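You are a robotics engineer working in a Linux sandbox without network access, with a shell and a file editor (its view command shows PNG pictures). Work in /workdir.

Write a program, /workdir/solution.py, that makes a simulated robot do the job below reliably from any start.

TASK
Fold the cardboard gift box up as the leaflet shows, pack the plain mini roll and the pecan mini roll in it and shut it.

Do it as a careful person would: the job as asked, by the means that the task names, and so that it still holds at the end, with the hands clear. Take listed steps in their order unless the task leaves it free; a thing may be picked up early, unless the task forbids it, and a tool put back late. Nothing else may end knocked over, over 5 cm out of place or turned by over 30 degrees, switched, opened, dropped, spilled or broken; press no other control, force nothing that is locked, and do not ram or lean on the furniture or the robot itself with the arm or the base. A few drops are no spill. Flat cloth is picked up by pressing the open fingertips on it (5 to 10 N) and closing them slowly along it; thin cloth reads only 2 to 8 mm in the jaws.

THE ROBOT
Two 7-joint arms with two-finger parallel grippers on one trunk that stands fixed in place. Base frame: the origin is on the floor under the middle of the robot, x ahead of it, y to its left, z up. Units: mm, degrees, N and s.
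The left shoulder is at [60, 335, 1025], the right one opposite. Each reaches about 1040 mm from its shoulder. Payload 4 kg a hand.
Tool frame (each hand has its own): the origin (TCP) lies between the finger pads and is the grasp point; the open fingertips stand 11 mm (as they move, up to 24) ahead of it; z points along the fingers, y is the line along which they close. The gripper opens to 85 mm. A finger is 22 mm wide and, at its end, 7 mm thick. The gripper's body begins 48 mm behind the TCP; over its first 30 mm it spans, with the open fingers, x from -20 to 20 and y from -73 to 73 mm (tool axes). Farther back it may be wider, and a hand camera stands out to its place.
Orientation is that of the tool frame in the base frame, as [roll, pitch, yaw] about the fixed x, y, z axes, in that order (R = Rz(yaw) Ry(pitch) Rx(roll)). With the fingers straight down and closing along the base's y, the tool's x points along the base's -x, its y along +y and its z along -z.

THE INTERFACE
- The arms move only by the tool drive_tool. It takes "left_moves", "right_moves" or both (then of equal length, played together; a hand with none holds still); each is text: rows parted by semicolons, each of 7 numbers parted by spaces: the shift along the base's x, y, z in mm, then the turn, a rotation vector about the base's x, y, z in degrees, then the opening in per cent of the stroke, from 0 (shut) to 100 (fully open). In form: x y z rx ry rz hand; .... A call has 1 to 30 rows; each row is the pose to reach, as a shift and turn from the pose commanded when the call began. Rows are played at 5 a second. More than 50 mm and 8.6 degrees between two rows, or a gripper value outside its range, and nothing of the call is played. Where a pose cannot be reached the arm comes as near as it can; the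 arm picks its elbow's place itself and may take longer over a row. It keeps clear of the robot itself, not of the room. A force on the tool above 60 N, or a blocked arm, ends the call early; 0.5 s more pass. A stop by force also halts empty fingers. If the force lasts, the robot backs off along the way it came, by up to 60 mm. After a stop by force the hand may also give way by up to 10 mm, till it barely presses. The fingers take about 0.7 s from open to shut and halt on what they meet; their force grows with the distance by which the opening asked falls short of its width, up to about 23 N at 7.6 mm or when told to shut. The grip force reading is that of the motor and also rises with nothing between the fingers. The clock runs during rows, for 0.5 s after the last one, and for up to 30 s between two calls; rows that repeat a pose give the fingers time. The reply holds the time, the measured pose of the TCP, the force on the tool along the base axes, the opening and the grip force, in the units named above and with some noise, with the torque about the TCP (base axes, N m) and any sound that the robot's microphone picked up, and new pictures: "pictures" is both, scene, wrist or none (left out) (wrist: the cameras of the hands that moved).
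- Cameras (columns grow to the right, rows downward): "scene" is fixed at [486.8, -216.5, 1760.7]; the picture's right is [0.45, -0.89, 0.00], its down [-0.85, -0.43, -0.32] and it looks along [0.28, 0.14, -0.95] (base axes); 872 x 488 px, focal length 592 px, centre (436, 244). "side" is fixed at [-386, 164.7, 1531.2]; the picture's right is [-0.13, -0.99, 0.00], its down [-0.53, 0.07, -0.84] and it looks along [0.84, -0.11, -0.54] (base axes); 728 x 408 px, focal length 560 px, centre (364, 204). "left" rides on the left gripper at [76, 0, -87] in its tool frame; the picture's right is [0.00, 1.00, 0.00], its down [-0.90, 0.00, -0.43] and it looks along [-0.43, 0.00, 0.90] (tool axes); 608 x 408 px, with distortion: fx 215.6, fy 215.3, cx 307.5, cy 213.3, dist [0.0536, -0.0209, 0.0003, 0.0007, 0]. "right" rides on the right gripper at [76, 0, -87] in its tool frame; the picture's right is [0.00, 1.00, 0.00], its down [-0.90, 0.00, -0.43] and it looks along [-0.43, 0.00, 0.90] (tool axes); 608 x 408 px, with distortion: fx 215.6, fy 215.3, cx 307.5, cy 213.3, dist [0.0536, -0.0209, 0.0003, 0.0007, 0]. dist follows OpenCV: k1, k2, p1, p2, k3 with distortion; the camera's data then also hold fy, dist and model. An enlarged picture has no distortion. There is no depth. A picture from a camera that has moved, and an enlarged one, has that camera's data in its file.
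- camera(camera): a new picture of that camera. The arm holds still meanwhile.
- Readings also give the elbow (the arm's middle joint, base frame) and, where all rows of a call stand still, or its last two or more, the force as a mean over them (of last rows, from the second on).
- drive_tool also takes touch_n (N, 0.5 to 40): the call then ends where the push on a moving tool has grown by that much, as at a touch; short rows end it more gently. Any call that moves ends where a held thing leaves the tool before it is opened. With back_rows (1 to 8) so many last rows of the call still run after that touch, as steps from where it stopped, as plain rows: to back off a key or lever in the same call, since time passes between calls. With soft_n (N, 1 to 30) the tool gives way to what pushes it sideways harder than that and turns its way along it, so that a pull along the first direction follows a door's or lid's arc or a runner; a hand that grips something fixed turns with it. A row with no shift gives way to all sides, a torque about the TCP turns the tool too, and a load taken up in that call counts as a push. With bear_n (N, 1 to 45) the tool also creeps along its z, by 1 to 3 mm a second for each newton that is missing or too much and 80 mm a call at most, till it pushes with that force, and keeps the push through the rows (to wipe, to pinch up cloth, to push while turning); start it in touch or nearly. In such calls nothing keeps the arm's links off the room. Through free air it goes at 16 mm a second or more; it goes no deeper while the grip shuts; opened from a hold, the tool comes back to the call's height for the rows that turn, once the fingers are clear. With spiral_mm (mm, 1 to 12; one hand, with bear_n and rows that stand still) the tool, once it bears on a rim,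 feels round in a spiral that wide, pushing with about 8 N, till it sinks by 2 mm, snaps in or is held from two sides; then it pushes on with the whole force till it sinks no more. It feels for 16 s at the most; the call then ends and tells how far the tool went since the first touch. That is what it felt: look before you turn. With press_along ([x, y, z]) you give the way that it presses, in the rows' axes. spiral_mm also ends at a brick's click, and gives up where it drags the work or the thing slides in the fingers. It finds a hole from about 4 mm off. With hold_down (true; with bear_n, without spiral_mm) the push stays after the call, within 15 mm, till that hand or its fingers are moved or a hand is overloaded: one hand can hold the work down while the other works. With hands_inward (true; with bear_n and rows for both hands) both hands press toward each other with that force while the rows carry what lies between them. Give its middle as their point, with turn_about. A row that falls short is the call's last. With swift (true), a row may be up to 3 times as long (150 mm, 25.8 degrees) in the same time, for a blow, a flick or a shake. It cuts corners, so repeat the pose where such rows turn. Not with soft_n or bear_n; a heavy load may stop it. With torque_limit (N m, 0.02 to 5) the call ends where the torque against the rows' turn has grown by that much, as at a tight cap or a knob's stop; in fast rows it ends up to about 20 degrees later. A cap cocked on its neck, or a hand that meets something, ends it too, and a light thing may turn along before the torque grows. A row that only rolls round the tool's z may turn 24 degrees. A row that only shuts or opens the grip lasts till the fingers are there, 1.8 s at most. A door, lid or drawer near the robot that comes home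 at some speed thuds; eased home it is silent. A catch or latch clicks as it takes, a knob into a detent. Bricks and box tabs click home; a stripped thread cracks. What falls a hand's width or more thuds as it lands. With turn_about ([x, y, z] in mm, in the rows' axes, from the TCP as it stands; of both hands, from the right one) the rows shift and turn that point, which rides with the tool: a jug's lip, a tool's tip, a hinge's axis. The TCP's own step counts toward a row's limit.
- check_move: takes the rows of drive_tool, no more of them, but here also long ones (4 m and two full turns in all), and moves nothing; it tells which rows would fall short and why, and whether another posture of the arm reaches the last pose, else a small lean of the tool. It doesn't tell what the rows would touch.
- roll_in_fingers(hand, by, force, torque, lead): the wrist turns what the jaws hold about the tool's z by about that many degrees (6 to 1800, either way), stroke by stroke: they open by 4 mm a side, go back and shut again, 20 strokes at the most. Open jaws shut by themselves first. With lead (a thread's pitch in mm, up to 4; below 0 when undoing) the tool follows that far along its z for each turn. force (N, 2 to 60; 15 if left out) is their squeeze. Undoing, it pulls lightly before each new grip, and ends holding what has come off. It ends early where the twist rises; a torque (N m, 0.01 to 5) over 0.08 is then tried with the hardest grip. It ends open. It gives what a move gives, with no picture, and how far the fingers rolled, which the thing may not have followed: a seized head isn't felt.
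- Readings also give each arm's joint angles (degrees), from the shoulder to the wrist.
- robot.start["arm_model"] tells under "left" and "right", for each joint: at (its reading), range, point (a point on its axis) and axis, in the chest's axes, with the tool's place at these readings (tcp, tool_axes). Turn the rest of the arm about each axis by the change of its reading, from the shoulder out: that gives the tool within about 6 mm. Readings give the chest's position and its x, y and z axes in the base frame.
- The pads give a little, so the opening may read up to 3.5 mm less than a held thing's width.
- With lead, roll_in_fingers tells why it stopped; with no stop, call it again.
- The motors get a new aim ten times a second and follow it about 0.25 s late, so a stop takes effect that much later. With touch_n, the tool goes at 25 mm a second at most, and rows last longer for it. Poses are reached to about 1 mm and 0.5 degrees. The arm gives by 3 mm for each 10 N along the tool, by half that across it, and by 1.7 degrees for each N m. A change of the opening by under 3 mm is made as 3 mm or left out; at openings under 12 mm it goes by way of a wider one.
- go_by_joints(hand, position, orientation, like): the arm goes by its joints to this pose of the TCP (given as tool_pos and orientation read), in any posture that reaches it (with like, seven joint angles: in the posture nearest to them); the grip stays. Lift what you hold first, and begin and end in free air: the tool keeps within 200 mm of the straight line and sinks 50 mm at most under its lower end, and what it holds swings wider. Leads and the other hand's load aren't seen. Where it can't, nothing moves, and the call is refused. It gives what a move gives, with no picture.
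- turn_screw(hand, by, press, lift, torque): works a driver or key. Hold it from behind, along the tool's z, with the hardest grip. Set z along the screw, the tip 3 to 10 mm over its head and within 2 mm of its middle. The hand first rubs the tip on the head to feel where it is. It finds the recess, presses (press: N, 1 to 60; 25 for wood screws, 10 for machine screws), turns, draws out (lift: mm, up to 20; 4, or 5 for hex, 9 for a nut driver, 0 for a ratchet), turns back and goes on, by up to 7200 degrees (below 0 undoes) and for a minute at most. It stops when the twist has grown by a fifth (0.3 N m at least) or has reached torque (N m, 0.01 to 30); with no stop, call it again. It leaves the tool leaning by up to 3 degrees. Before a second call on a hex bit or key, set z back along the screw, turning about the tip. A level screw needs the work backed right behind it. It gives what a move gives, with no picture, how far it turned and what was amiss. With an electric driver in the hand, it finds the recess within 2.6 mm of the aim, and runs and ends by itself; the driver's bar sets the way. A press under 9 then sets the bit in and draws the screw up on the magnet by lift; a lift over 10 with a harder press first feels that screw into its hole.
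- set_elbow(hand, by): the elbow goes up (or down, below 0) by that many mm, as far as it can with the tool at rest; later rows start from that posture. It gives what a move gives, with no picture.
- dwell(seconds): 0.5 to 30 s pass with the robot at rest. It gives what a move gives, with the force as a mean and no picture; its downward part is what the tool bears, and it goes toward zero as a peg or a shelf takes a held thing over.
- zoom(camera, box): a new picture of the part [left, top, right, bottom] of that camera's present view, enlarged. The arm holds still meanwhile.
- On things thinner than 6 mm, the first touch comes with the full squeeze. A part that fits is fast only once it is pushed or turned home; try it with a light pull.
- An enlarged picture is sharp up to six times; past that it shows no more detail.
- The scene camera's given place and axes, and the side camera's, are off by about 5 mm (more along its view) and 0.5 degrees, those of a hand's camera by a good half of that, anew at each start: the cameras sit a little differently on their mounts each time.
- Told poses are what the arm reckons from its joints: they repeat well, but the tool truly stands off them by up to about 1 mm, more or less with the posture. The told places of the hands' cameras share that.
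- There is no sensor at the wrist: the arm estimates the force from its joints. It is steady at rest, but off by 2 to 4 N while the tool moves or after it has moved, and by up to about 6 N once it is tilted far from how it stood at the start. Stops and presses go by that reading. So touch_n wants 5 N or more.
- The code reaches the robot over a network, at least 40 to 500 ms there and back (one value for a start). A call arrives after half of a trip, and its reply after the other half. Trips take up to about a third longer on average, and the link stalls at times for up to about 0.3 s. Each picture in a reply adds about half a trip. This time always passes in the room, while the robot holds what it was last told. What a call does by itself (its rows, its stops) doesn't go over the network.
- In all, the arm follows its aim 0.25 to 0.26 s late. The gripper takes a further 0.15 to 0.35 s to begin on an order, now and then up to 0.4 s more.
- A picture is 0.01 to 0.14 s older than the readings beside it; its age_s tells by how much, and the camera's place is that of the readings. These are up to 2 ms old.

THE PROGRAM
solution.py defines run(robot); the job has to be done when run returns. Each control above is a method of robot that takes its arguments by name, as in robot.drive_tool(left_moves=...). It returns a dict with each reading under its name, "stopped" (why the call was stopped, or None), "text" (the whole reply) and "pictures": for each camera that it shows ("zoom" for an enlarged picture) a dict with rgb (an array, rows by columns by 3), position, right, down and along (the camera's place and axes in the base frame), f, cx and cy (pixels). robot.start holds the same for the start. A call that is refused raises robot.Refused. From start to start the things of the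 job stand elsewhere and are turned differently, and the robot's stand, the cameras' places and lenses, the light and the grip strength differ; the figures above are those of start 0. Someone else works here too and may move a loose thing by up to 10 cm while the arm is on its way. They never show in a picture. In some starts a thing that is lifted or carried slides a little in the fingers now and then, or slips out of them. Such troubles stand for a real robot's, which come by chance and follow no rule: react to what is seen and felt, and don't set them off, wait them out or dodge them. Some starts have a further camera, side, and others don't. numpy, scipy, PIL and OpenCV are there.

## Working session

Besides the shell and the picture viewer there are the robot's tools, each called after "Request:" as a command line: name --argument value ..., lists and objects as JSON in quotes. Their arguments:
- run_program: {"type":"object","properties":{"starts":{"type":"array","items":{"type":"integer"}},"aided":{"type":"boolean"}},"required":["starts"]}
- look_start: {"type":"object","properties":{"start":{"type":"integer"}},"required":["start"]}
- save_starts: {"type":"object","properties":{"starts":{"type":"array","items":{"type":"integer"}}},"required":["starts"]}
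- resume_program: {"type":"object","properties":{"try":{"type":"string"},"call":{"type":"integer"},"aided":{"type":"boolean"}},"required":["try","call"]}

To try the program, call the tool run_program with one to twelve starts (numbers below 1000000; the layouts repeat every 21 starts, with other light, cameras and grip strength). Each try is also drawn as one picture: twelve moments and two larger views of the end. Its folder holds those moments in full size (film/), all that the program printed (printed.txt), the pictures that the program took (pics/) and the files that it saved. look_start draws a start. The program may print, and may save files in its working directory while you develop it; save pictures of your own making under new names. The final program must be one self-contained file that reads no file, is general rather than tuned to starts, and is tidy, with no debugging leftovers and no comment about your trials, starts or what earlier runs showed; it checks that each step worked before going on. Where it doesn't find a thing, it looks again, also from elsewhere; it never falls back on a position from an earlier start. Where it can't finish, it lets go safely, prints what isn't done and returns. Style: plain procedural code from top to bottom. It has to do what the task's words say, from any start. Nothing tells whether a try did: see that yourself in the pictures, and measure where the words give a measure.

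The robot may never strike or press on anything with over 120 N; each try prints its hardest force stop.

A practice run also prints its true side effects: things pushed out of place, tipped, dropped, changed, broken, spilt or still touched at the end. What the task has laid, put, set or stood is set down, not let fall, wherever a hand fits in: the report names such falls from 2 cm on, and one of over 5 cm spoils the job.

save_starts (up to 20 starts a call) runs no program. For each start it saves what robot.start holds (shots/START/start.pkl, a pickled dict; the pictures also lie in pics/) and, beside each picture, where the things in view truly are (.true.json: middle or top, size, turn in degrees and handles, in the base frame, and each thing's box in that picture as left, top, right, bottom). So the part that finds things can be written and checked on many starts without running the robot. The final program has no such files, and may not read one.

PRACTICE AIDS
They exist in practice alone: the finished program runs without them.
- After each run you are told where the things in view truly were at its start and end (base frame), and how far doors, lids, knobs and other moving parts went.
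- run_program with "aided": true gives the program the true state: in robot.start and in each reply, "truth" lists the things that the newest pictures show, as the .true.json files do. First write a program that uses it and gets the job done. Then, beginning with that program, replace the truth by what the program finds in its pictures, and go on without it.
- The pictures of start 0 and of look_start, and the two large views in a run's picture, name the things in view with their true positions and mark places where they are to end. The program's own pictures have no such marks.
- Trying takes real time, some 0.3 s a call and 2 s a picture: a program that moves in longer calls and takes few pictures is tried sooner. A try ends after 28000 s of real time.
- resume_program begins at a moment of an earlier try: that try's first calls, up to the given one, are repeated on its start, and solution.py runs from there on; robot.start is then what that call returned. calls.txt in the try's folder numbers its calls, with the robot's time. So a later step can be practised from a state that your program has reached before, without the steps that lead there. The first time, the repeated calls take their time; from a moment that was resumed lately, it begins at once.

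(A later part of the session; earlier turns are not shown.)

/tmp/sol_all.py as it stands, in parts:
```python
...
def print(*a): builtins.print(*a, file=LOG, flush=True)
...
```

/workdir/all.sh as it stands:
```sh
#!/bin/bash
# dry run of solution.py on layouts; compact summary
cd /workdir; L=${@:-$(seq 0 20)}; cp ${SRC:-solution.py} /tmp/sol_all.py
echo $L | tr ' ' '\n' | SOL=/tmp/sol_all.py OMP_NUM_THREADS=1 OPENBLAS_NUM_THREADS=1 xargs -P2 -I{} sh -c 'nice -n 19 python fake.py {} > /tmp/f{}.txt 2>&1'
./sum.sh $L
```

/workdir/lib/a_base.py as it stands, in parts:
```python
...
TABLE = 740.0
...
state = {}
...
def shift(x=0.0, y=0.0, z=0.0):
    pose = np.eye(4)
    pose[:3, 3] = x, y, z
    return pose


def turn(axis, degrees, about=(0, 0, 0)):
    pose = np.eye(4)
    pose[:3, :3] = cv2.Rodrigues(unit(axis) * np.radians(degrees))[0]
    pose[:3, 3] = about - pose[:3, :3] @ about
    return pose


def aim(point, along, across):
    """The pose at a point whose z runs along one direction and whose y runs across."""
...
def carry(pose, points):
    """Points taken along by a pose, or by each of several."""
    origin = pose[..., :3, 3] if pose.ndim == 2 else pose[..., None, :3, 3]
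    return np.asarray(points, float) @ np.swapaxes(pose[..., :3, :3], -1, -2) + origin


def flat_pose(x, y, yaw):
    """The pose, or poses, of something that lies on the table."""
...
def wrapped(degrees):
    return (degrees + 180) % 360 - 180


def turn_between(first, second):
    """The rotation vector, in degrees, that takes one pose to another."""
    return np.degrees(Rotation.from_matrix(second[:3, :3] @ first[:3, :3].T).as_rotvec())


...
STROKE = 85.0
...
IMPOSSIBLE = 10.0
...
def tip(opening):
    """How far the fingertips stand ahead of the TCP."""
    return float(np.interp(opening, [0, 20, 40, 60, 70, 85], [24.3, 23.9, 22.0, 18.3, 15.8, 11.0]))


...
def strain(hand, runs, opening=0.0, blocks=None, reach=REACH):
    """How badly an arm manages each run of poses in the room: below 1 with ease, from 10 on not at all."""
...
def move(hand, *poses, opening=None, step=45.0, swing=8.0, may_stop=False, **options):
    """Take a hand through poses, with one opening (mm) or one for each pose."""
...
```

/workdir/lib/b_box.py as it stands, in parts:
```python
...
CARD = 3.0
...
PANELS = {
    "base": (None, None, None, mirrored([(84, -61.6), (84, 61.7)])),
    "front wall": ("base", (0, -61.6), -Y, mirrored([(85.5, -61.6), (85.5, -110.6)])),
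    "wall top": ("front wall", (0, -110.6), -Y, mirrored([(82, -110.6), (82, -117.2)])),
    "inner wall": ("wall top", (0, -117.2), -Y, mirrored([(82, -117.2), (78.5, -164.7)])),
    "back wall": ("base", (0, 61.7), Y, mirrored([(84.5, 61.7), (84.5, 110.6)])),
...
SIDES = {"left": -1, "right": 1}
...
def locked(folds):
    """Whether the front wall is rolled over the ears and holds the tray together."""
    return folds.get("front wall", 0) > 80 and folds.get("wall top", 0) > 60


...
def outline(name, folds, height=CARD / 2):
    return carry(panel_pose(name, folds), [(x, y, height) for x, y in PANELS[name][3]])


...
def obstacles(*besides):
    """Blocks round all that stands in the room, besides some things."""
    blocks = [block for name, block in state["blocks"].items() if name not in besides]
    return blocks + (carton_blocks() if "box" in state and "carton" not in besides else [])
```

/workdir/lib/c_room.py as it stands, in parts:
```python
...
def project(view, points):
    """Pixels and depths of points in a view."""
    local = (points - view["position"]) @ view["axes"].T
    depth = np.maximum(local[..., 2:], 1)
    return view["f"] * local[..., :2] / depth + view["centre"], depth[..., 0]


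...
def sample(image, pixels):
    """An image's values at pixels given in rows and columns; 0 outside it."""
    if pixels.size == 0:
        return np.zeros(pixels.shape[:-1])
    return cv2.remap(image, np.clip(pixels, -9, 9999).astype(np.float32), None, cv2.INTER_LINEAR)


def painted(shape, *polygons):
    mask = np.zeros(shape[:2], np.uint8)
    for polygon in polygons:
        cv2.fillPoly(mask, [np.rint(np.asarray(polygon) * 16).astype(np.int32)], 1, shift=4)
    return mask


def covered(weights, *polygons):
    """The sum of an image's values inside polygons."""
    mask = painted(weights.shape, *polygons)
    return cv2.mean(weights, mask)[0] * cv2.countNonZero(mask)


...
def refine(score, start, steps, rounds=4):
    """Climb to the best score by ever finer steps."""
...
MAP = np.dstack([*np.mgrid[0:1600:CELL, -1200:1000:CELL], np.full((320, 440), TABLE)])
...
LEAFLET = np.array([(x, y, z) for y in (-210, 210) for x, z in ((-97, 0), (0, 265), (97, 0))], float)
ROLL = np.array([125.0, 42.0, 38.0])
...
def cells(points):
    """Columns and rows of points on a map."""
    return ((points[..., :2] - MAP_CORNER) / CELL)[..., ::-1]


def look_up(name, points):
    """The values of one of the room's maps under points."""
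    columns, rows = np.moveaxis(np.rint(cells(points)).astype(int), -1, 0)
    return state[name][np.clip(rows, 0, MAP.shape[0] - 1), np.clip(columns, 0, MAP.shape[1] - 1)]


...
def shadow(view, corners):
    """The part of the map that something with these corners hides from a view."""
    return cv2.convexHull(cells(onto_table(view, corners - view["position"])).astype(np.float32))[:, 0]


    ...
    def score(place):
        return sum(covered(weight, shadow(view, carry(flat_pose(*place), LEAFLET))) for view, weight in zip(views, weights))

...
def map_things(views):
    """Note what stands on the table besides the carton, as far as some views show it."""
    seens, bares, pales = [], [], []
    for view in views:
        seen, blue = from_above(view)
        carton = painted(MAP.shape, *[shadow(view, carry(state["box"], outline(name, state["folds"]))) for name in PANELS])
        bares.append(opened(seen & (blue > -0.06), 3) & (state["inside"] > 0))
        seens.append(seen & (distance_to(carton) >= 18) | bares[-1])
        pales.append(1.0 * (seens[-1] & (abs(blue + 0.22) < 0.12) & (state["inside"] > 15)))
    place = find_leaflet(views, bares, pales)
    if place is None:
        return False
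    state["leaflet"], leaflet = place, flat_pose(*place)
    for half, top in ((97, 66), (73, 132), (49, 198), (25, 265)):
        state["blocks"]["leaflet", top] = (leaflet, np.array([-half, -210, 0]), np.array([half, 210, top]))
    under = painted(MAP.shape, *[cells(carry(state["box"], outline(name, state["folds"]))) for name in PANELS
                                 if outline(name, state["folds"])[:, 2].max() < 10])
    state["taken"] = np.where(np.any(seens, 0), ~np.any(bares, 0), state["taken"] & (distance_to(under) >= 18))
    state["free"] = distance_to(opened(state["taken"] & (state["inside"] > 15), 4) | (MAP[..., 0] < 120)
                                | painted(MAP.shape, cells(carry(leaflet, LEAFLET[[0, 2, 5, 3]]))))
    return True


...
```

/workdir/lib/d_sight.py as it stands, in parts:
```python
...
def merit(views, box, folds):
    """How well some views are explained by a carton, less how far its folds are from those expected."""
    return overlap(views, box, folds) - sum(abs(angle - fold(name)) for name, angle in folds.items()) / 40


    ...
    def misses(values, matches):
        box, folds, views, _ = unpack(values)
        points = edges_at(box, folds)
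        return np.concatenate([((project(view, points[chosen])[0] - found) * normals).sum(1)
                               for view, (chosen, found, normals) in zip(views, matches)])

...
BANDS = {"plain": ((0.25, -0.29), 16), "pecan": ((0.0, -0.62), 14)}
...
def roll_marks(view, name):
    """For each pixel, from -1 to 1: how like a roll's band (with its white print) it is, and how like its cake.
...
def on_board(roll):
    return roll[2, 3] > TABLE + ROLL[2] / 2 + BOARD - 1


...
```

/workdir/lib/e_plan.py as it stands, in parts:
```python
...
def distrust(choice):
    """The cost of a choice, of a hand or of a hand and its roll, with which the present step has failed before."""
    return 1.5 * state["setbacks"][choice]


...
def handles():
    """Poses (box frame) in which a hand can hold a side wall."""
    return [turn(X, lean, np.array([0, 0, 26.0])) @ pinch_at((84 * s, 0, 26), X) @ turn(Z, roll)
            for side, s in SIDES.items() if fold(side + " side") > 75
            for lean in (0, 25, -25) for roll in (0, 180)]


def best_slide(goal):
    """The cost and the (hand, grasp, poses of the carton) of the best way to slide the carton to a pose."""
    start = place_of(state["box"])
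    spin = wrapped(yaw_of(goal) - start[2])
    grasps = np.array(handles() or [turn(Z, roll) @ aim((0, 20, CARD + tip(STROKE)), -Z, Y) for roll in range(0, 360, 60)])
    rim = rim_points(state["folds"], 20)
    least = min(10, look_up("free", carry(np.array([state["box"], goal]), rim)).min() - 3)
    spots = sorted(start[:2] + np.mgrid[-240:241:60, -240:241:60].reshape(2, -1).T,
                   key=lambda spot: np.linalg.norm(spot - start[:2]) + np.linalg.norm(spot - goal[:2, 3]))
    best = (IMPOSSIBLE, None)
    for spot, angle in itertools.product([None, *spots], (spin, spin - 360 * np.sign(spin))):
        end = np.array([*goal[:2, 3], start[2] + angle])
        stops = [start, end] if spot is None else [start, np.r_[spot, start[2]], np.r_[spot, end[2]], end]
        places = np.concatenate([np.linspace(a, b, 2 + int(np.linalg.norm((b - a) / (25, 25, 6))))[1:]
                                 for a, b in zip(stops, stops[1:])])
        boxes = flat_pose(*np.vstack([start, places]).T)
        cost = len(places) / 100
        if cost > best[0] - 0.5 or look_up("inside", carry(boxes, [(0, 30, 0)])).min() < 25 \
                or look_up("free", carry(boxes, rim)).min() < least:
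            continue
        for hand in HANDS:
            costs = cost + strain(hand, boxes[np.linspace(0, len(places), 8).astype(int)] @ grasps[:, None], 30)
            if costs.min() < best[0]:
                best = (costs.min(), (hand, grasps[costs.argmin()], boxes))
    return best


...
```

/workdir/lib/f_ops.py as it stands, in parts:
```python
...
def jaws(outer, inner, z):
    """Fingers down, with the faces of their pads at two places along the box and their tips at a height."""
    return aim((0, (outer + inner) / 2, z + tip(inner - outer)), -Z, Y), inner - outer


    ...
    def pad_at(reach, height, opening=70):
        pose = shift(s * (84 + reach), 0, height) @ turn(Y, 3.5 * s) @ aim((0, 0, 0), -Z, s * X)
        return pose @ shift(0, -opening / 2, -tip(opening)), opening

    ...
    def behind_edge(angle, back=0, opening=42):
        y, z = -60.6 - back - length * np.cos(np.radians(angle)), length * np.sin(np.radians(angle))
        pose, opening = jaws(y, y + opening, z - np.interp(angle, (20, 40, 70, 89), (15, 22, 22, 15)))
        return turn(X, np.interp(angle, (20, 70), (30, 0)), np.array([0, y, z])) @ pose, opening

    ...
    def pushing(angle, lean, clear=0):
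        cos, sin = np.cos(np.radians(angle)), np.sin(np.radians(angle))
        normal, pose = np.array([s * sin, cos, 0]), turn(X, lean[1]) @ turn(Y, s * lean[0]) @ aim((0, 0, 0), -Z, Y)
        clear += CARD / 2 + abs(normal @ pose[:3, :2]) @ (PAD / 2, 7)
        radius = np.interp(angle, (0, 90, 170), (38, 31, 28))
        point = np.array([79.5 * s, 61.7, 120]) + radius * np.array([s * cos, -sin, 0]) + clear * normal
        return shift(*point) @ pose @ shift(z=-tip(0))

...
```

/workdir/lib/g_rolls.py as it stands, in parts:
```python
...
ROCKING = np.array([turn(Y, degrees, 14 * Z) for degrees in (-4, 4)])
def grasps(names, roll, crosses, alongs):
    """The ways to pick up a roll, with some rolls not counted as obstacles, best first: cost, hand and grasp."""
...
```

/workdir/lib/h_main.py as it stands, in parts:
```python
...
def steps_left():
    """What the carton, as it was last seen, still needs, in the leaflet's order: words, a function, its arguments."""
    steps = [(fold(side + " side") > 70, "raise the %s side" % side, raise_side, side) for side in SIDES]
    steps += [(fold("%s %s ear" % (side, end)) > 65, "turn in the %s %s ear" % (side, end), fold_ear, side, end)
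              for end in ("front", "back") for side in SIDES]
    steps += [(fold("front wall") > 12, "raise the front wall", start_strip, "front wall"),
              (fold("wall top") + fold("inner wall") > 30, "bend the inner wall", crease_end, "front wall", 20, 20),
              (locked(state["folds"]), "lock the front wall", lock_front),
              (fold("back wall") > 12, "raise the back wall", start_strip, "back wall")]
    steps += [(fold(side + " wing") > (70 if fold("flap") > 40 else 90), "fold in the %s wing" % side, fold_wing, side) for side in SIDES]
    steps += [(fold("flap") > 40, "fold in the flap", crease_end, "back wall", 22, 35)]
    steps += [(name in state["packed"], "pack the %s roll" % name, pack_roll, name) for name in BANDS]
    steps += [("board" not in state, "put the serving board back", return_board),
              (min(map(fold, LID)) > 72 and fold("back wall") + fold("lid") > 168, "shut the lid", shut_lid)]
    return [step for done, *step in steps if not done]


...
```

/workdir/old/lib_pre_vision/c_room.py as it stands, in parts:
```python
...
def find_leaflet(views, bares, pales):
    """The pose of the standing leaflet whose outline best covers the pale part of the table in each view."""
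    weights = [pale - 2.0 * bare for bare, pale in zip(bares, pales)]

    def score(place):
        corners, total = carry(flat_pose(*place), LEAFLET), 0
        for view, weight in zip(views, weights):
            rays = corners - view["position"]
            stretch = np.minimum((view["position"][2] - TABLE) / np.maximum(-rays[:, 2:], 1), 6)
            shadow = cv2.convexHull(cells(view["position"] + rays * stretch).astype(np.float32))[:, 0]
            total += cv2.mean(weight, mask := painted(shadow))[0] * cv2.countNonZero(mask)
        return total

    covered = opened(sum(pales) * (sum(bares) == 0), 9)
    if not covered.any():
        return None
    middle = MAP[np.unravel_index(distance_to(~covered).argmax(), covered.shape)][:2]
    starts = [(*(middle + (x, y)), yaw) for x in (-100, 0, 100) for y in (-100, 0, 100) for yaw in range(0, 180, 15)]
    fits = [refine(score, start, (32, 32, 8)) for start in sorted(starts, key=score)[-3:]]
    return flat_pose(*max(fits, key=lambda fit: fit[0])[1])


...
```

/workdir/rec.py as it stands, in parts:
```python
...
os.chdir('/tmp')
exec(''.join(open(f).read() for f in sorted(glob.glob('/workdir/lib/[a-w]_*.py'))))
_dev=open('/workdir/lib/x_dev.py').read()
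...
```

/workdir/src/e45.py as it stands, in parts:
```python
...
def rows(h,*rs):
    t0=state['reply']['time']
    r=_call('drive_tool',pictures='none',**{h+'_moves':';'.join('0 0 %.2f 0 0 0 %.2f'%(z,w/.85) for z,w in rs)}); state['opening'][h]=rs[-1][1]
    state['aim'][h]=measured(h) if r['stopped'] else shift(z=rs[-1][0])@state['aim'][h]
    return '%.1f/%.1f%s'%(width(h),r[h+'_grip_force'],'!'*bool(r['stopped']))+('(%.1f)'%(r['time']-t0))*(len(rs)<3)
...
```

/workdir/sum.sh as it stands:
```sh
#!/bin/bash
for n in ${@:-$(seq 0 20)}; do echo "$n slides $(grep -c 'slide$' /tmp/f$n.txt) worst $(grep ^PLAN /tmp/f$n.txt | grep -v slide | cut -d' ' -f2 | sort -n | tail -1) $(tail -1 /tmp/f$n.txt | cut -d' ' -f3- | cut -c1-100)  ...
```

View /workdir/my/a.png

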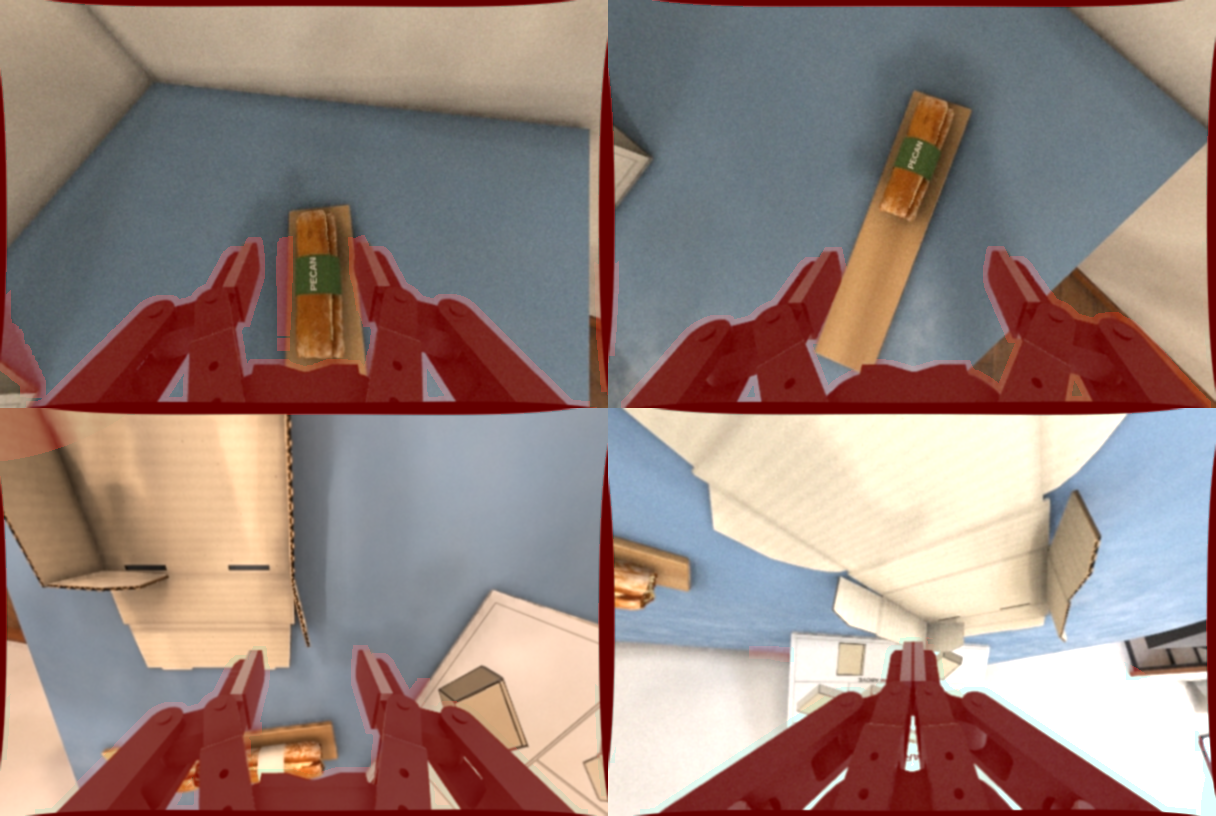

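```bash
cd /workdir; cat > lib/a_0doc.py <<'E'
"""Fold the gift box as its leaflet shows, pack the two mini rolls in it and shut it.

The blank is modelled as panels on creases. After each step the model is fitted to fresh pictures, and the first step
that the carton still needs is taken next. Before a step the carton is slid to where both arms can do it.
Units are millimetres, degrees and newtons.
"""
E
ls lib/[a-w]_*.py; cat lib/[a-w]_*.py > /tmp/final.py; python -m pyflakes /tmp/final.py; awk 'length>120{print FILENAME":"FNR": "length": "$0}' lib/[a-w]_*.py | cut -c1-200; python - <<'E'
import re
s=open('/tmp/final.py').read()
for n in re.findall(r'^(?:def )?([A-Za-z_]+)(?:\(| =)',s,re.M):
    if len(re.findall(r'\b'+n+r'\b',s))<2: print('unused',n)
E
```

```text
lib/a_0doc.py
lib/a_base.py
lib/b_box.py
lib/c_room.py
lib/d_sight.py
lib/e_plan.py
lib/f_ops.py
lib/g_rolls.py
lib/h_main.py
lib/a_base.py:229: 126:         text = ";".join(" ".join("%.2f" % n for n in (*(pose - start)[:3, 3], *turn_between(start, pose), gap / STROKE * 100))
lib/b_box.py:32: 124:         (x * _s, y) for x, y in [(80, 118), (88, 119), (97.5, 124), (106, 135), (120.7, 159), (120.7, 201.5), (80, 217.5)]])
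lib/c_room.py:88: 122:     best, moves = (score(start), np.array(start, float)), np.array(list(itertools.product((0, -1, 1), repeat=len(start))))
lib/c_room.py:162: 122:     """The place (x, y, yaw) of the standing leaflet whose outline best covers the pale part of the table in each view."""
lib/c_room.py:166: 124:         return sum(covered(weight, shadow(view, carry(flat_pose(*place), LEAFLET))) for view, weight in zip(views, weights))
lib/c_room.py:176: 122:     return max((refine(score, start, (32, 32, 8)) for start in sorted(starts, key=score)[-3:]), key=lambda fit: fit[0])[1]
lib/c_room.py:184: 123:         carton = painted(MAP.shape, *[shadow(view, carry(state["box"], outline(name, state["folds"]))) for name in PANELS])
lib/d_sight.py:53: 123:         view["evidence"] = np.where(card < 0, card, card * (view["blue"] > -0.45) * ground * (look_up("free", spots) > 12))
lib/d_sight.py:99: 127:         options = [{**folds, **dict(zip(group, angles))} for angles in itertools.product(range(0, 101, 10), repeat=len(group))]
lib/d_sight.py:101: 121:         if merit(views, box, best) > merit(views, box, folds) + (25 if "front wall" in group and locked(folds) else 1.5):
lib/d_sight.py:195: 124:             slopes = np.column_stack([(misses(values + step, matches) - errors) * 100 for step in np.eye(len(start)) / 100])
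lib/d_sight.py:279: 121:     band, cake = (cv2.blur(sample(mark, project(view, MAP + ROLL[2] * Z)[0]), (3, 3)) for mark in roll_marks(view, name))
lib/d_sight.py:292: 128:     around = carry(roll, [(x, y, 0) for x in (-75, -50, -25, 0, 25, 50, 75) for y in ((-12, 12) if abs(x) > 60 else (-32, 32))])
lib/e_plan.py:76: 129:     costs = (2 if handles() else 4) + np.hypot(places[:, 0] - x, places[:, 1] - y) / 300 + abs(wrapped(places[:, 2] - yaw)) / 150
lib/e_plan.py:157: 123:     grasps = np.array(handles() or [turn(Z, roll) @ aim((0, 20, CARD + tip(STROKE)), -Z, Y) for roll in range(0, 360, 60)])
lib/f_ops.py:32: 122:         else [pad_at(length + 7, 8), pad_at(length * np.cos(np.radians(start)), length * np.sin(np.radians(start)) - 10)],
lib/f_ops.py:113: 133:         [behind_edge(start, 28, 64)] + [behind_edge(angle, 0, opening) for angle, opening in np.linspace((start, 60), (89, 42), 12)],
lib/f_ops.py:182: 122:             [jaws(-63, -63 + gap, z) for gap, z in np.linspace((24, 17), (14, 15), 4)] + [(jaws(-57, -57, 15)[0], 0)] * 4]
lib/f_ops.py:207: 138:     pushes = [[pose @ roll for pose in [pushing(0, lean, 14 + lean[1] / 2)] + [pushing(angle, lean) for angle in np.linspace(0, 175, 14)]]
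lib/g_rolls.py:26: 125:     return sorted((cost + abs(grasp[0]) / 8 + abs(grasp[1]) / 30 + distrust((hand, grasp[2])), hand, grasp) for hand in HANDS
lib/g_rolls.py:27: 126:                   for cost, grasp in zip(strain(hand, roll @ runs, 50, obstacles(*names), 731), choices) if cost < IMPOSSIBLE)
lib/g_rolls.py:64: 127:         move(hand, *[roll @ shift(*(far * way)) @ deep @ ROCKING[far % 2] for far in range(25, 0, -1)], roll @ deep, swing=8.5)
lib/g_rolls.py:117: 121:     """The cost, the hand and its pose with which a fingertip, set down clear of the rolls, slides the board some way."""
lib/g_rolls.py:151: 123:     riders = [state["blocks"][name][0] for name in BANDS if name in state["blocks"] and on_board(state["blocks"][name][0])]
lib/g_rolls.py:230: 122:     # The lid's wings come down close beside the roll's ends, so it has to lie in the middle, however it sits in the hand.
lib/h_main.py:14: 138:     steps += [(fold(side + " wing") > (70 if fold("flap") > 40 else 90), "fold in the %s wing" % side, fold_wing, side) for side in SIDES]
python3.13: No module named pyflakes
```

```bash
cd /workdir; cat > /tmp/e.py <<'E'
def edit(f,a,b):
    p='/workdir/lib/'+f; s=open(p).read(); assert s.count(a)==1,(f,a,s.count(a)); open(p,'w').write(s.replace(a,b))
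edit('a_base.py','''        text = ";".join(" ".join("%.2f" % n for n in (*(pose - start)[:3, 3], *turn_between(start, pose), gap / STROKE * 100))
                        for pose, gap in rows[:30])
''','''        numbers = [(*(pose - start)[:3, 3], *turn_between(start, pose), gap / STROKE * 100) for pose, gap in rows[:30]]
        text = ";".join(" ".join("%.2f" % n for n in row) for row in numbers)
''')
edit('b_box.py','''(120.7, 159), (120.7, 201.5), (80, 217.5)]])''','''(120.7, 159), (120.7, 201.5),
                                 (80, 217.5)]])''')
edit('c_room.py','''    best, moves = (score(start), np.array(start, float)), np.array(list(itertools.product((0, -1, 1), repeat=len(start))))
''','''    best = (score(start), np.array(start, float))
    moves = np.array(list(itertools.product((0, -1, 1), repeat=len(start))))
''')
edit('c_room.py','''of the standing leaflet whose outline best covers the pale part of the table in each view.''','''of the standing leaflet whose outline best covers the pale part of each view.''')
edit('c_room.py','''        return sum(covered(weight, shadow(view, carry(flat_pose(*place), LEAFLET))) for view, weight in zip(views, weights))
''','''        corners = carry(flat_pose(*place), LEAFLET)
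        return sum(covered(weight, shadow(view, corners)) for view, weight in zip(views, weights))
''')
edit('c_room.py','''    return max((refine(score, start, (32, 32, 8)) for start in sorted(starts, key=score)[-3:]), key=lambda fit: fit[0])[1]
''','''    fits = [refine(score, start, (32, 32, 8)) for start in sorted(starts, key=score)[-3:]]
    return max(fits, key=lambda fit: fit[0])[1]
''')
edit('c_room.py','''    seens, bares, pales = [], [], []
''','''    panels = [carry(state["box"], outline(name, state["folds"])) for name in PANELS]
    seens, bares, pales = [], [], []
''')
edit('c_room.py','''*[shadow(view, carry(state["box"], outline(name, state["folds"]))) for name in PANELS])''','''*[shadow(view, corners) for corners in panels])''')
edit('c_room.py','''    under = painted(MAP.shape, *[cells(carry(state["box"], outline(name, state["folds"]))) for name in PANELS
                                 if outline(name, state["folds"])[:, 2].max() < 10])
''','''    under = painted(MAP.shape, *[cells(corners) for corners in panels if corners[:, 2].max() < TABLE + 10])
''')
edit('d_sight.py','''        view["evidence"] = np.where(card < 0, card, card * (view["blue"] > -0.45) * ground * (look_up("free", spots) > 12))
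''','''        telling = (view["blue"] > -0.45) & ground & (look_up("free", spots) > 12)
        view["evidence"] = np.where(card < 0, card, card * telling)
''')
edit('d_sight.py','''        options = [{**folds, **dict(zip(group, angles))} for angles in itertools.product(range(0, 101, 10), repeat=len(group))]
''','''        options = [{**folds, **dict(zip(group, angles))}
                   for angles in itertools.product(range(0, 101, 10), repeat=len(group))]
''')
edit('d_sight.py','''        if merit(views, box, best) > merit(views, box, folds) + (25 if "front wall" in group and locked(folds) else 1.5):
''','''        margin = 25 if "front wall" in group and locked(folds) else 1.5
        if merit(views, box, best) > merit(views, box, folds) + margin:
''')
edit('d_sight.py','''            slopes = np.column_stack([(misses(values + step, matches) - errors) * 100 for step in np.eye(len(start)) / 100])
''','''            slopes = np.column_stack([(misses(values + step, matches) - errors) * 100
                                      for step in np.eye(len(start)) / 100])
''')
edit('d_sight.py','''    band, cake = (cv2.blur(sample(mark, project(view, MAP + ROLL[2] * Z)[0]), (3, 3)) for mark in roll_marks(view, name))
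''','''    pixels = project(view, MAP + ROLL[2] * Z)[0]
    band, cake = (cv2.blur(sample(mark, pixels), (3, 3)) for mark in roll_marks(view, name))
''')
edit('d_sight.py','''    around = carry(roll, [(x, y, 0) for x in (-75, -50, -25, 0, 25, 50, 75) for y in ((-12, 12) if abs(x) > 60 else (-32, 32))])
''','''    around = carry(roll, [(x, y, 0) for x in range(-75, 76, 25) for y in ((-12, 12) if abs(x) > 60 else (-32, 32))])
''')
edit('e_plan.py','''    costs = (2 if handles() else 4) + np.hypot(places[:, 0] - x, places[:, 1] - y) / 300 + abs(wrapped(places[:, 2] - yaw)) / 150
''','''    costs = np.hypot(places[:, 0] - x, places[:, 1] - y) / 300 + abs(wrapped(places[:, 2] - yaw)) / 150
    costs += 2 if handles() else 4
''')
edit('e_plan.py','''    grasps = np.array(handles() or [turn(Z, roll) @ aim((0, 20, CARD + tip(STROKE)), -Z, Y) for roll in range(0, 360, 60)])
''','''    on_base = aim((0, 20, CARD + tip(STROKE)), -Z, Y)
    grips = np.array(handles() or [turn(Z, roll) @ on_base for roll in range(0, 360, 60)])
''')
edit('e_plan.py','''.astype(int)] @ grasps[:, None], 30)''','''.astype(int)] @ grips[:, None], 30)''')
edit('e_plan.py','''(hand, grasps[costs.argmin()], boxes)''','''(hand, grips[costs.argmin()], boxes)''')
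edit('f_ops.py','''        else [pad_at(length + 7, 8), pad_at(length * np.cos(np.radians(start)), length * np.sin(np.radians(start)) - 10)],
''','''        else [pad_at(length + 7, 8),
              pad_at(length * np.cos(np.radians(start)), length * np.sin(np.radians(start)) - 10)],
''')
edit('f_ops.py','''        [behind_edge(start, 28, 64)] + [behind_edge(angle, 0, opening) for angle, opening in np.linspace((start, 60), (89, 42), 12)],
''','''        [behind_edge(start, 28, 64)] + [behind_edge(*step) for step in np.linspace((start, 0, 60), (89, 0, 42), 12)],
''')
edit('f_ops.py','''(14, 15), 4)] + [(jaws(-57, -57, 15)[0], 0)] * 4]''','''(14, 15), 4)]
            + [(jaws(-57, -57, 15)[0], 0)] * 4]''')
edit('f_ops.py','''    pushes = [[pose @ roll for pose in [pushing(0, lean, 14 + lean[1] / 2)] + [pushing(angle, lean) for angle in np.linspace(0, 175, 14)]]
''','''    pushes = [np.array([pushing(0, lean, 14 + lean[1] / 2)]
                       + [pushing(angle, lean) for angle in np.linspace(0, 175, 14)]) @ roll
''')
edit('g_rolls.py','''    return sorted((cost + abs(grasp[0]) / 8 + abs(grasp[1]) / 30 + distrust((hand, grasp[2])), hand, grasp) for hand in HANDS
                  for cost, grasp in zip(strain(hand, roll @ runs, 50, obstacles(*names), 731), choices) if cost < IMPOSSIBLE)
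''','''    costs = {hand: strain(hand, roll @ runs, 50, obstacles(*names), 731) for hand in HANDS}
    return sorted((cost + abs(grasp[0]) / 8 + abs(grasp[1]) / 30 + distrust((hand, grasp[2])), hand, grasp)
                  for hand in HANDS for cost, grasp in zip(costs[hand], choices) if cost < IMPOSSIBLE)
''')
edit('g_rolls.py','''        move(hand, *[roll @ shift(*(far * way)) @ deep @ ROCKING[far % 2] for far in range(25, 0, -1)], roll @ deep, swing=8.5)
''','''        rocking = [roll @ shift(*(far * way)) @ deep @ ROCKING[far % 2] for far in range(25, 0, -1)]
        move(hand, *rocking, roll @ deep, swing=8.5)
''')
edit('g_rolls.py','''"""The cost, the hand and its pose with which a fingertip, set down clear of the rolls, slides the board some way."""''','''"""The cost, hand and pose with which a fingertip, set down clear of the rolls, slides the board some way."""''')
edit('g_rolls.py','''    riders = [state["blocks"][name][0] for name in BANDS if name in state["blocks"] and on_board(state["blocks"][name][0])]
''','''    riders = [block[0] for name, block in state["blocks"].items() if name in BANDS and on_board(block[0])]
''')
edit('g_rolls.py','''so it has to lie in the middle, however it sits in the hand.''','''so it must lie in the middle however it is held.''')
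edit('h_main.py','''"fold in the %s wing" % side, fold_wing, side) for side in SIDES]''','''"fold in the %s wing" % side, fold_wing, side)
              for side in SIDES]''')
E
python /tmp/e.py; awk 'length>120{print FILENAME":"FNR": "length": "$0}' lib/[a-w]_*.py | cut -c1-200; ./mk.sh; sed -n 1,200p fake.py | tail -60
```

```text
        s.t+=k*.2+.8; s.r['time']=s.t
        return dict(s.r)
    def dwell(s,seconds): s.t+=seconds; return dict(s.r)
    def camera(s,camera): return {'text':'','stopped':None,'pictures':{camera:render(s,camera)}}
    def set_elbow(s,**kw): return dict(s.r)
LAY={0:(560.8,26.2,11.6),1:(534,-49,59.2),2:(637,271,52.1),3:(614,179,-163.4),4:(583,-18,-170.3),5:(642,236,158.4),6:(546,-10,-107.1),7:(532,-80,37.2),8:(606,230,-175.5),9:(453,-201,-27.8),10:(529,321,42.2),11:(402,-216,151.4),12:(559,88,93),13:(612,59,28.8),14:(439,-251,37.6),15:(645,218,-157),16:(577.8,218.5,-132.1),17:(582,95,68.8),18:(488,153,57.6),19:(697,270,47.4),20:(571,162,12.1)}

import cv2
def follow(s):
    for h,p in G['state']['loads'].items():
        m=G['shift'](*s.r[h+'_tool_pos']); m[:3,:3]=Rot.from_euler('xyz',s.r[h+'_orientation'],degrees=True).as_matrix()
        s.R[s.held]=m@p
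def render(s,c):
    S=G['state']; carry=G['carry']; p={k:v for k,v in s.start['pictures'][c].items() if k not in('dist','fy')}
    if c in('left','right'):
        m=G['measured'](c); p['position']=carry(m,(76,0,-87)); p['right'],p['down'],p['along']=np.array([[0,1,0],[-.902,0,-.431],[-.431,0,.902]])@m[:3,:3].T
    A=np.array([p['right'],p['down'],p['along']]); im=np.zeros_like(p['rgb']); im[:]=(90,60,40); T=np.array([72,90,104.])
    def col(a,b,l=1): return tuple(np.clip(T*l*np.exp([a,0,b]),0,255))
    def poly(P,colour):
        L=(P-p['position'])@A.T; out=[]
        for a,b in zip(L,np.roll(L,-1,0)):
            if a[2]>20: out.append(a)
            if (a[2]>20)!=(b[2]>20): out.append(a+(b-a)*(20-a[2])/(b[2]-a[2]))
        if len(out)>2:
            L=np.array(out); cv2.fillConvexPoly(im,cv2.convexHull(np.rint((p['f']*L[:,:2]/L[:,2:]+(p['cx'],p['cy']))*16).astype(np.int32)),colour,8,4)
    poly(s.table,col(0,0)); Lf=carry(s.leaflet,G['LEAFLET']); poly(Lf[[0,1,4,3]],col(.22,-.25,1.6)); poly(Lf[[1,2,5,4]],col(.22,-.25,1.6))
    poly(carry(s.board,[(-160,-35,0),(160,-35,0),(160,35,0),(-160,35,0)]),col(.45,-.7,.9))
    for n in G['PANELS']:
        for z in(0,3): poly(carry(S['box'] if S['lenses'] else s.box,G['outline'](n,S['folds'],z)),col(.27,-.42,1.6))
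    for n,p_ in S['packed'].items(): s.R[n]=S['box']@p_
    for n,R in s.R.items():
        for a in np.radians(np.arange(0,360,15)):
            if R[:3,:3]@(0,np.cos(a+.13),np.sin(a+.13))@(p['position']-R[:3,3])>0:
                for x0,x1,cc in((-62,62,col(.64,-1)),(-15,15,col(.25,-.29,1.8) if n=='plain' else col(0,-.62,.8))):
                    poly(carry(R,[(x,21*np.cos(b),19*np.sin(b)) for x,b in((x0,a),(x1,a),(x1,a+.27),(x0,a+.27))]),cc)
    return {**p,'rgb':im}
if __name__=='__main__':
    os.chdir('/tmp')
    for n in map(int,sys.argv[1:]):
        G={}; exec(compile(open(os.environ.get('SOL','/workdir/solution.py')).read(),'solution.py','exec'),G)
        G['say']=G['keep']=lambda *a:None; G['print']=print; G['truth']=lambda:{}
        r=Fake(n); t=time.time(); G['as_view']=G.get('_as_view',G['as_view']); S=G['state']
        G['begin'](r); G['map_room']([G['as_view'](p,c) for c,p in r.start['pictures'].items()])
        r.box=G['flat_pose'](*LAY[n]); r.leaflet=G['flat_pose'](*S['leaflet']); r.table=np.c_[cv2.boxPoints(cv2.minAreaRect(G['MAP'][S['inside']>0][:,:2].astype(np.float32))),[740]*4]
        r.R={k:G['shift'](z=27)@G['flat_pose'](*q['centre'][:2],q['yaw']) for k,q in r.rolls.items()}
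        r.board=r.R['plain']@G['shift'](z=-19); r.board[:2,3]=(r.R['plain']+r.R['pecan'])[:2,3]/2
        pu=G['pick_up']
        def pick_up(n,*a): r.held=n; return pu(n,*a)
        po=G['press_on']
        def press_on(*a): po(*a); S['clicks']+=2; return True
        G['press_on']=press_on
        db=G['drag_board']
        def drag_board(b,way):
            db(b,way); M=G['shift'](*way); r.board=M@r.board
            for k in r.R:
                if r.R[k][2,3]>766 and k not in S['packed']: r.R[k]=M@r.R[k]
        G['drag_board']=drag_board
        G['pick_up']=pick_up; G['run'](r)
        S.pop('robot'); pickle.dump((S,r.__dict__),open('/tmp/end%d.pkl'%n,'wb'))
        print('start',n,'calls',r.n,'sim',round(r.t),'cpu %.1f'%(time.time()-t))
```

```bash
cd /workdir; cat > mkfinal.sh <<'E'
#!/bin/bash
cd /workdir; cat lib/[a-w]_*.py > solution.py; python -c "import solution"
E
chmod +x mkfinal.sh; ./mkfinal.sh; head -12 solution.py; ./all.sh 2 4; tail -3 /tmp/f2.txt /tmp/f4.txt
```

```text
"""Fold the gift box as its leaflet shows, pack the two mini rolls in it and shut it.

The blank is modelled as panels on creases. After each step the model is fitted to fresh pictures, and the first step
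that the carton still needs is taken next. Before a step the carton is slid to where both arms can do it.
Units are millimetres, degrees and newtons.
"""
import itertools
import re
from collections import Counter
from contextlib import suppress

import cv2
2 slides 0 worst  calls 590 sim 1229 cpu 127.4 
4 slides 0 worst  calls 556 sim 1145 cpu 112.7 
tail: option used in invalid context -- 3
```

Request:
run_program --starts '[105,106,107,108,109,110,111,112,113,114,115,116]'

```text
start 105: the program ran to its end; ended at 1058 s after 497 calls; force stops 0; side effects: none; picture: runs/097_start105/film.png
truly, at the start (base frame, mm): cardboard gift box middle [561.0, 26.0, 741.0], turned 12.0 degrees; plain mini roll middle [990.0, -88.0, 767.0], turned -111.0 degrees; cardboard gift box inside top [560.0, 28.0, 743.0], turned 12.0 degrees; pecan mini roll middle [934.0, -238.0, 767.0], turned -111.0 degrees; cardboard gift box lid middle [527.0, 190.0, 741.0], turned to -0.0 degrees (shut 90.0, open 0.0); cardboard gift box back wall middle [543.0, 111.0, 741.0], turned to -0.0 degrees (shut 90.0, open 0.0); cardboard gift box left lid wing middle [431.0, 173.0, 741.0], turned to 0.0 degrees (shut 90.0, open 0.0); cardboard gift box lid flap middle [512.0, 265.0, 741.0], turned to 0.0 degrees (shut 90.0, open 0.0); cardboard gift box left back ear middle [437.0, 88.0, 741.0], turned to 0.0 degrees (shut 90.0, open 0.0); cardboard gift box right lid wing middle [622.0, 212.0, 741.0], turned to 0.0 degrees (shut 90.0, open 0.0); cardboard gift box right back ear middle [650.0, 132.0, 741.0], turned to 0.0 degrees (shut 90.0, open 0.0); cardboard gift box left side middle [454.0, 4.0, 741.0], turned to 0.0 degrees (shut 90.0, open 0.0); cardboard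 gift box inner wall middle [589.0, -113.0, 741.0], turned to -0.0 degrees (shut 90.0, open 0.0); cardboard gift box right side middle [667.0, 48.0, 741.0], turned to 0.0 degrees (shut 90.0, open 0.0); leaflet middle [791.0, 267.0, 873.0], turned -37.0 degrees; cardboard gift box wall top middle [584.0, -86.0, 741.0], turned to -0.0 degrees (shut 90.0, open 0.0)
truly, at the end (base frame, mm): cardboard gift box middle [574.0, -28.0, 741.0], turned 135.0 degrees; plain mini roll middle [990.0, -88.0, 767.0], turned -111.0 degrees; cardboard gift box inside top [573.0, -29.0, 743.0], turned 135.0 degrees; pecan mini roll middle [934.0, -238.0, 767.0], turned -111.0 degrees
truly, parts that move: cardboard gift box lid turns from 90 (shut) to 0 (open) degrees: -0 at the start, -0.3 to 11.2 on the way, 0.5 at the end; cardboard gift box back wall turns from 90 (shut) to 0 (open) degrees: -0 at the start, -1.3 to 89.1 on the way, 41.1 at the end; cardboard gift box left lid wing turns from 90 (shut) to 0 (open) degrees: 0 at the start, 0 to 169.1 on the way, 99.9 at the end; cardboard gift box lid flap turns from 90 (shut) to 0 (open) degrees: 0 at the start, -1.2 to 2.3 on the way, 0.6 at the end; cardboard gift box left back ear turns from 90 (shut) to 0 (open) degrees: 0 at the start, -29 to 150 on the way, 86.6 at the end; cardboard gift box right lid wing turns from 90 (shut) to 0 (open) degrees: 0 at the start, 0 to 0.3 on the way, 0.3 at the end; cardboard gift box right back ear turns from 90 (shut) to 0 (open) degrees: 0 at the start, -22.3 to 150.3 on the way, 87.2 at the end; cardboard gift box left side turns from 90 (shut) to 0 (open) degrees: 0 at the start, 0 to 147.1 on the way, 89.9 at the end
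Could not fold in the right wing: the carton is not to be recognised.
Giving up: the carton is not to be recognised. Not done: fold in the right wing; fold in the flap; pack the plain roll; pack the pecan roll; shut the lid.

start 106: the program ran to its end; ended at 1388 s after 724 calls; force stops 0; side effects: none; picture: runs/097_start106/film.png
truly, at the start (base frame, mm): cardboard gift box middle [534.0, -49.0, 741.0], turned 59.0 degrees; plain mini roll middle [730.0, -224.0, 767.0], turned -64.0 degrees; cardboard gift box inside top [532.0, -48.0, 743.0], turned 59.0 degrees; pecan mini roll middle [800.0, -367.0, 767.0], turned -64.0 degrees; cardboard gift box right lid wing middle [438.0, 122.0, 741.0], turned to 0.0 degrees (shut 90.0, open 0.0); cardboard gift box right back ear middle [516.0, 88.0, 741.0], turned to 0.0 degrees (shut 90.0, open 0.0); cardboard gift box lid middle [390.0, 37.0, 741.0], turned to -0.0 degrees (shut 90.0, open 0.0); cardboard gift box back wall middle [460.0, -5.0, 741.0], turned to -0.0 degrees (shut 90.0, open 0.0); cardboard gift box lid flap middle [325.0, 76.0, 741.0], turned to 0.0 degrees (shut 90.0, open 0.0); cardboard gift box right side middle [590.0, 45.0, 741.0], turned to 0.0 degrees (shut 90.0, open 0.0); leaflet middle [689.0, 239.0, 873.0], turned -62.0 degrees; cardboard gift box left lid wing middle [338.0, -46.0, 741.0], turned to 0.0 degrees (shut 90.0, open 0.0); cardboard gift box left back ear middle [405.0, -98.0, 741.0], turned to 0.0 degrees (shut 90.0, open 0.0); cardboard gift box left front ear middle [554.0, -187.0, 741.0], turned to -0.0 degrees (shut 90.0, open 0.0); cardboard gift box left side middle [478.0, -142.0, 741.0], turned to 0.0 degrees (shut 90.0, open 0.0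); cardboard gift box right front ear middle [665.0, 0.0, 741.0], turned to -0.0 degrees (shut 90.0, open 0.0)
truly, at the end (base frame, mm): cardboard gift box middle [576.0, -50.0, 741.0], turned 137.0 degrees; plain mini roll middle [551.0, -75.0, 762.0], turned -43.0 degrees; cardboard gift box inside top [575.0, -51.0, 743.0], turned 137.0 degrees; pecan mini roll middle [589.0, -37.0, 762.0], turned -44.0 degrees
truly, parts that move: cardboard gift box right lid wing turns from 90 (shut) to 0 (open) degrees: 0 at the start, 0 to 169.4 on the way, 99 at the end; cardboard gift box right back ear turns from 90 (shut) to 0 (open) degrees: 0 at the start, -25 to 150 on the way, 89.4 at the end; cardboard gift box lid turns from 90 (shut) to 0 (open) degrees: -0 at the start, -0.2 to 95.1 on the way, 95.1 at the end; cardboard gift box back wall turns from 90 (shut) to 0 (open) degrees: -0 at the start, -0.9 to 88.6 on the way, 87.6 at the end; cardboard gift box lid flap turns from 90 (shut) to 0 (open) degrees: 0 at the start, -1.7 to 107.6 on the way, 84.6 at the end; cardboard gift box right side turns from 90 (shut) to 0 (open) degrees: 0 at the start, 0 to 145.3 on the way, 89.8 at the end; cardboard gift box left lid wing turns from 90 (shut) to 0 (open) degrees: 0 at the start, 0 to 172 on the way, 100.8 at the end; cardboard gift box left back ear turns from 90 (shut) to 0 (open) degrees: 0 at the start, -40.6 to 150.3 on the way, 89.4 at the end

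start 107: the program ran to its end; ended at 1624 s after 807 calls; force stops 0; side effects: none; picture: runs/097_start107/film.png
truly, at the start (base frame, mm): cardboard gift box middle [637.0, 271.0, 741.0], turned 52.0 degrees; plain mini roll middle [801.0, -49.0, 767.0], turned -21.0 degrees; cardboard gift box inside top [636.0, 272.0, 743.0], turned 52.0 degrees; pecan mini roll middle [950.0, -106.0, 767.0], turned -21.0 degrees; cardboard gift box lid middle [505.0, 373.0, 741.0], turned to -0.0 degrees (shut 90.0, open 0.0); cardboard gift box right lid wing middle [562.0, 452.0, 741.0], turned to 0.0 degrees (shut 90.0, open 0.0); cardboard gift box back wall middle [569.0, 324.0, 741.0], turned to -0.0 degrees (shut 90.0, open 0.0); cardboard gift box right back ear middle [636.0, 409.0, 741.0], turned to 0.0 degrees (shut 90.0, open 0.0); cardboard gift box lid flap middle [445.0, 420.0, 741.0], turned to 0.0 degrees (shut 90.0, open 0.0); cardboard gift box left lid wing middle [443.0, 298.0, 741.0], turned to 0.0 degrees (shut 90.0, open 0.0); cardboard gift box right side middle [704.0, 356.0, 741.0], turned to 0.0 degrees (shut 90.0, open 0.0); cardboard gift box left back ear middle [503.0, 238.0, 741.0], turned to 0.0 degrees (shut 90.0, open 0.0); cardboard gift box left side middle [570.0, 185.0, 741.0], turned to 0.0 degrees (shut 90.0, open 0.0); cardboard gift box front wall middle [705.0, 218.0, 741.0], turned to -0.0 degrees (shut 90.0, open 0.0); cardboard gift box right front ear middle [773.0, 303.0, 741.0], turned to -0.0 degrees (shut 90.0, open 0.0); leaflet middle [859.0, 432.0, 873.0], turned -38.0 degrees
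truly, at the end (base frame, mm): cardboard gift box middle [600.0, 149.0, 741.0], turned 44.0 degrees; plain mini roll middle [574.0, 174.0, 762.0], turned -136.0 degrees; cardboard gift box inside top [598.0, 150.0, 743.0], turned 44.0 degrees; pecan mini roll middle [614.0, 135.0, 762.0], turned -136.0 degrees
truly, parts that move: cardboard gift box lid turns from 90 (shut) to 0 (open) degrees: -0 at the start, -0.7 to 95 on the way, 95 at the end; cardboard gift box right lid wing turns from 90 (shut) to 0 (open) degrees: 0 at the start, 0 to 171.6 on the way, 100.8 at the end; cardboard gift box back wall turns from 90 (shut) to 0 (open) degrees: -0 at the start, -1.5 to 88.9 on the way, 87.9 at the end; cardboard gift box right back ear turns from 90 (shut) to 0 (open) degrees: 0 at the start, -26.6 to 150.2 on the way, 89.5 at the end; cardboard gift box lid flap turns from 90 (shut) to 0 (open) degrees: 0 at the start, -1.2 to 100.9 on the way, 84.6 at the end; cardboard gift box left lid wing turns from 90 (shut) to 0 (open) degrees: 0 at the start, 0 to 172 on the way, 100.7 at the end; cardboard gift box right side turns from 90 (shut) to 0 (open) degrees: 0 at the start, 0 to 145.8 on the way, 89.7 at the end; cardboard gift box left back ear turns from 90 (shut) to 0 (open) degrees: 0 at the start, -28.6 to 150.3 on the way, 89.5 at the end

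start 108: the program ran to its end; ended at 1223 s after 683 calls; force stops 0; side effects: none; picture: runs/097_start108/film.png
truly, at the start (base frame, mm): cardboard gift box middle [614.0, 179.0, 741.0], turned -163.0 degrees; plain mini roll middle [870.0, -194.0, 767.0], turned 163.0 degrees; cardboard gift box inside top [614.0, 177.0, 743.0], turned -163.0 degrees; pecan mini roll middle [718.0, -147.0, 767.0], turned 163.0 degrees; cardboard gift box right front ear middle [485.0, 232.0, 741.0], turned to -0.0 degrees (shut 90.0, open 0.0); cardboard gift box right side middle [510.0, 148.0, 741.0], turned to 0.0 degrees (shut 90.0, open 0.0); cardboard gift box front wall middle [589.0, 262.0, 741.0], turned to -0.0 degrees (shut 90.0, open 0.0); cardboard gift box wall top middle [581.0, 288.0, 741.0], turned to -0.0 degrees (shut 90.0, open 0.0); cardboard gift box inner wall middle [573.0, 315.0, 741.0], turned to -0.0 degrees (shut 90.0, open 0.0); cardboard gift box right back ear middle [534.0, 66.0, 741.0], turned to 0.0 degrees (shut 90.0, open 0.0); cardboard gift box back wall middle [638.0, 96.0, 741.0], turned to -0.0 degrees (shut 90.0, open 0.0); cardboard gift box left front ear middle [693.0, 294.0, 741.0], turned to -0.0 degrees (shut 90.0, open 0.0); cardboard gift box right lid wing middle [569.0, -12.0, 741.0], turned to 0.0 degrees (shut 90.0, open 0.0); cardboard gift box left side middle [718.0, 210.0, 741.0], turned to 0.0 degrees (shut 90.0, open 0.0); cardboard gift box lid middle [661.0, 19.0, 741.0], turned to -0.0 degrees (shut 90.0, open 0.0); cardboard gift box left back ear middle [742.0, 128.0, 741.0], turned to 0.0 degrees (shut 90.0, open 0.0)
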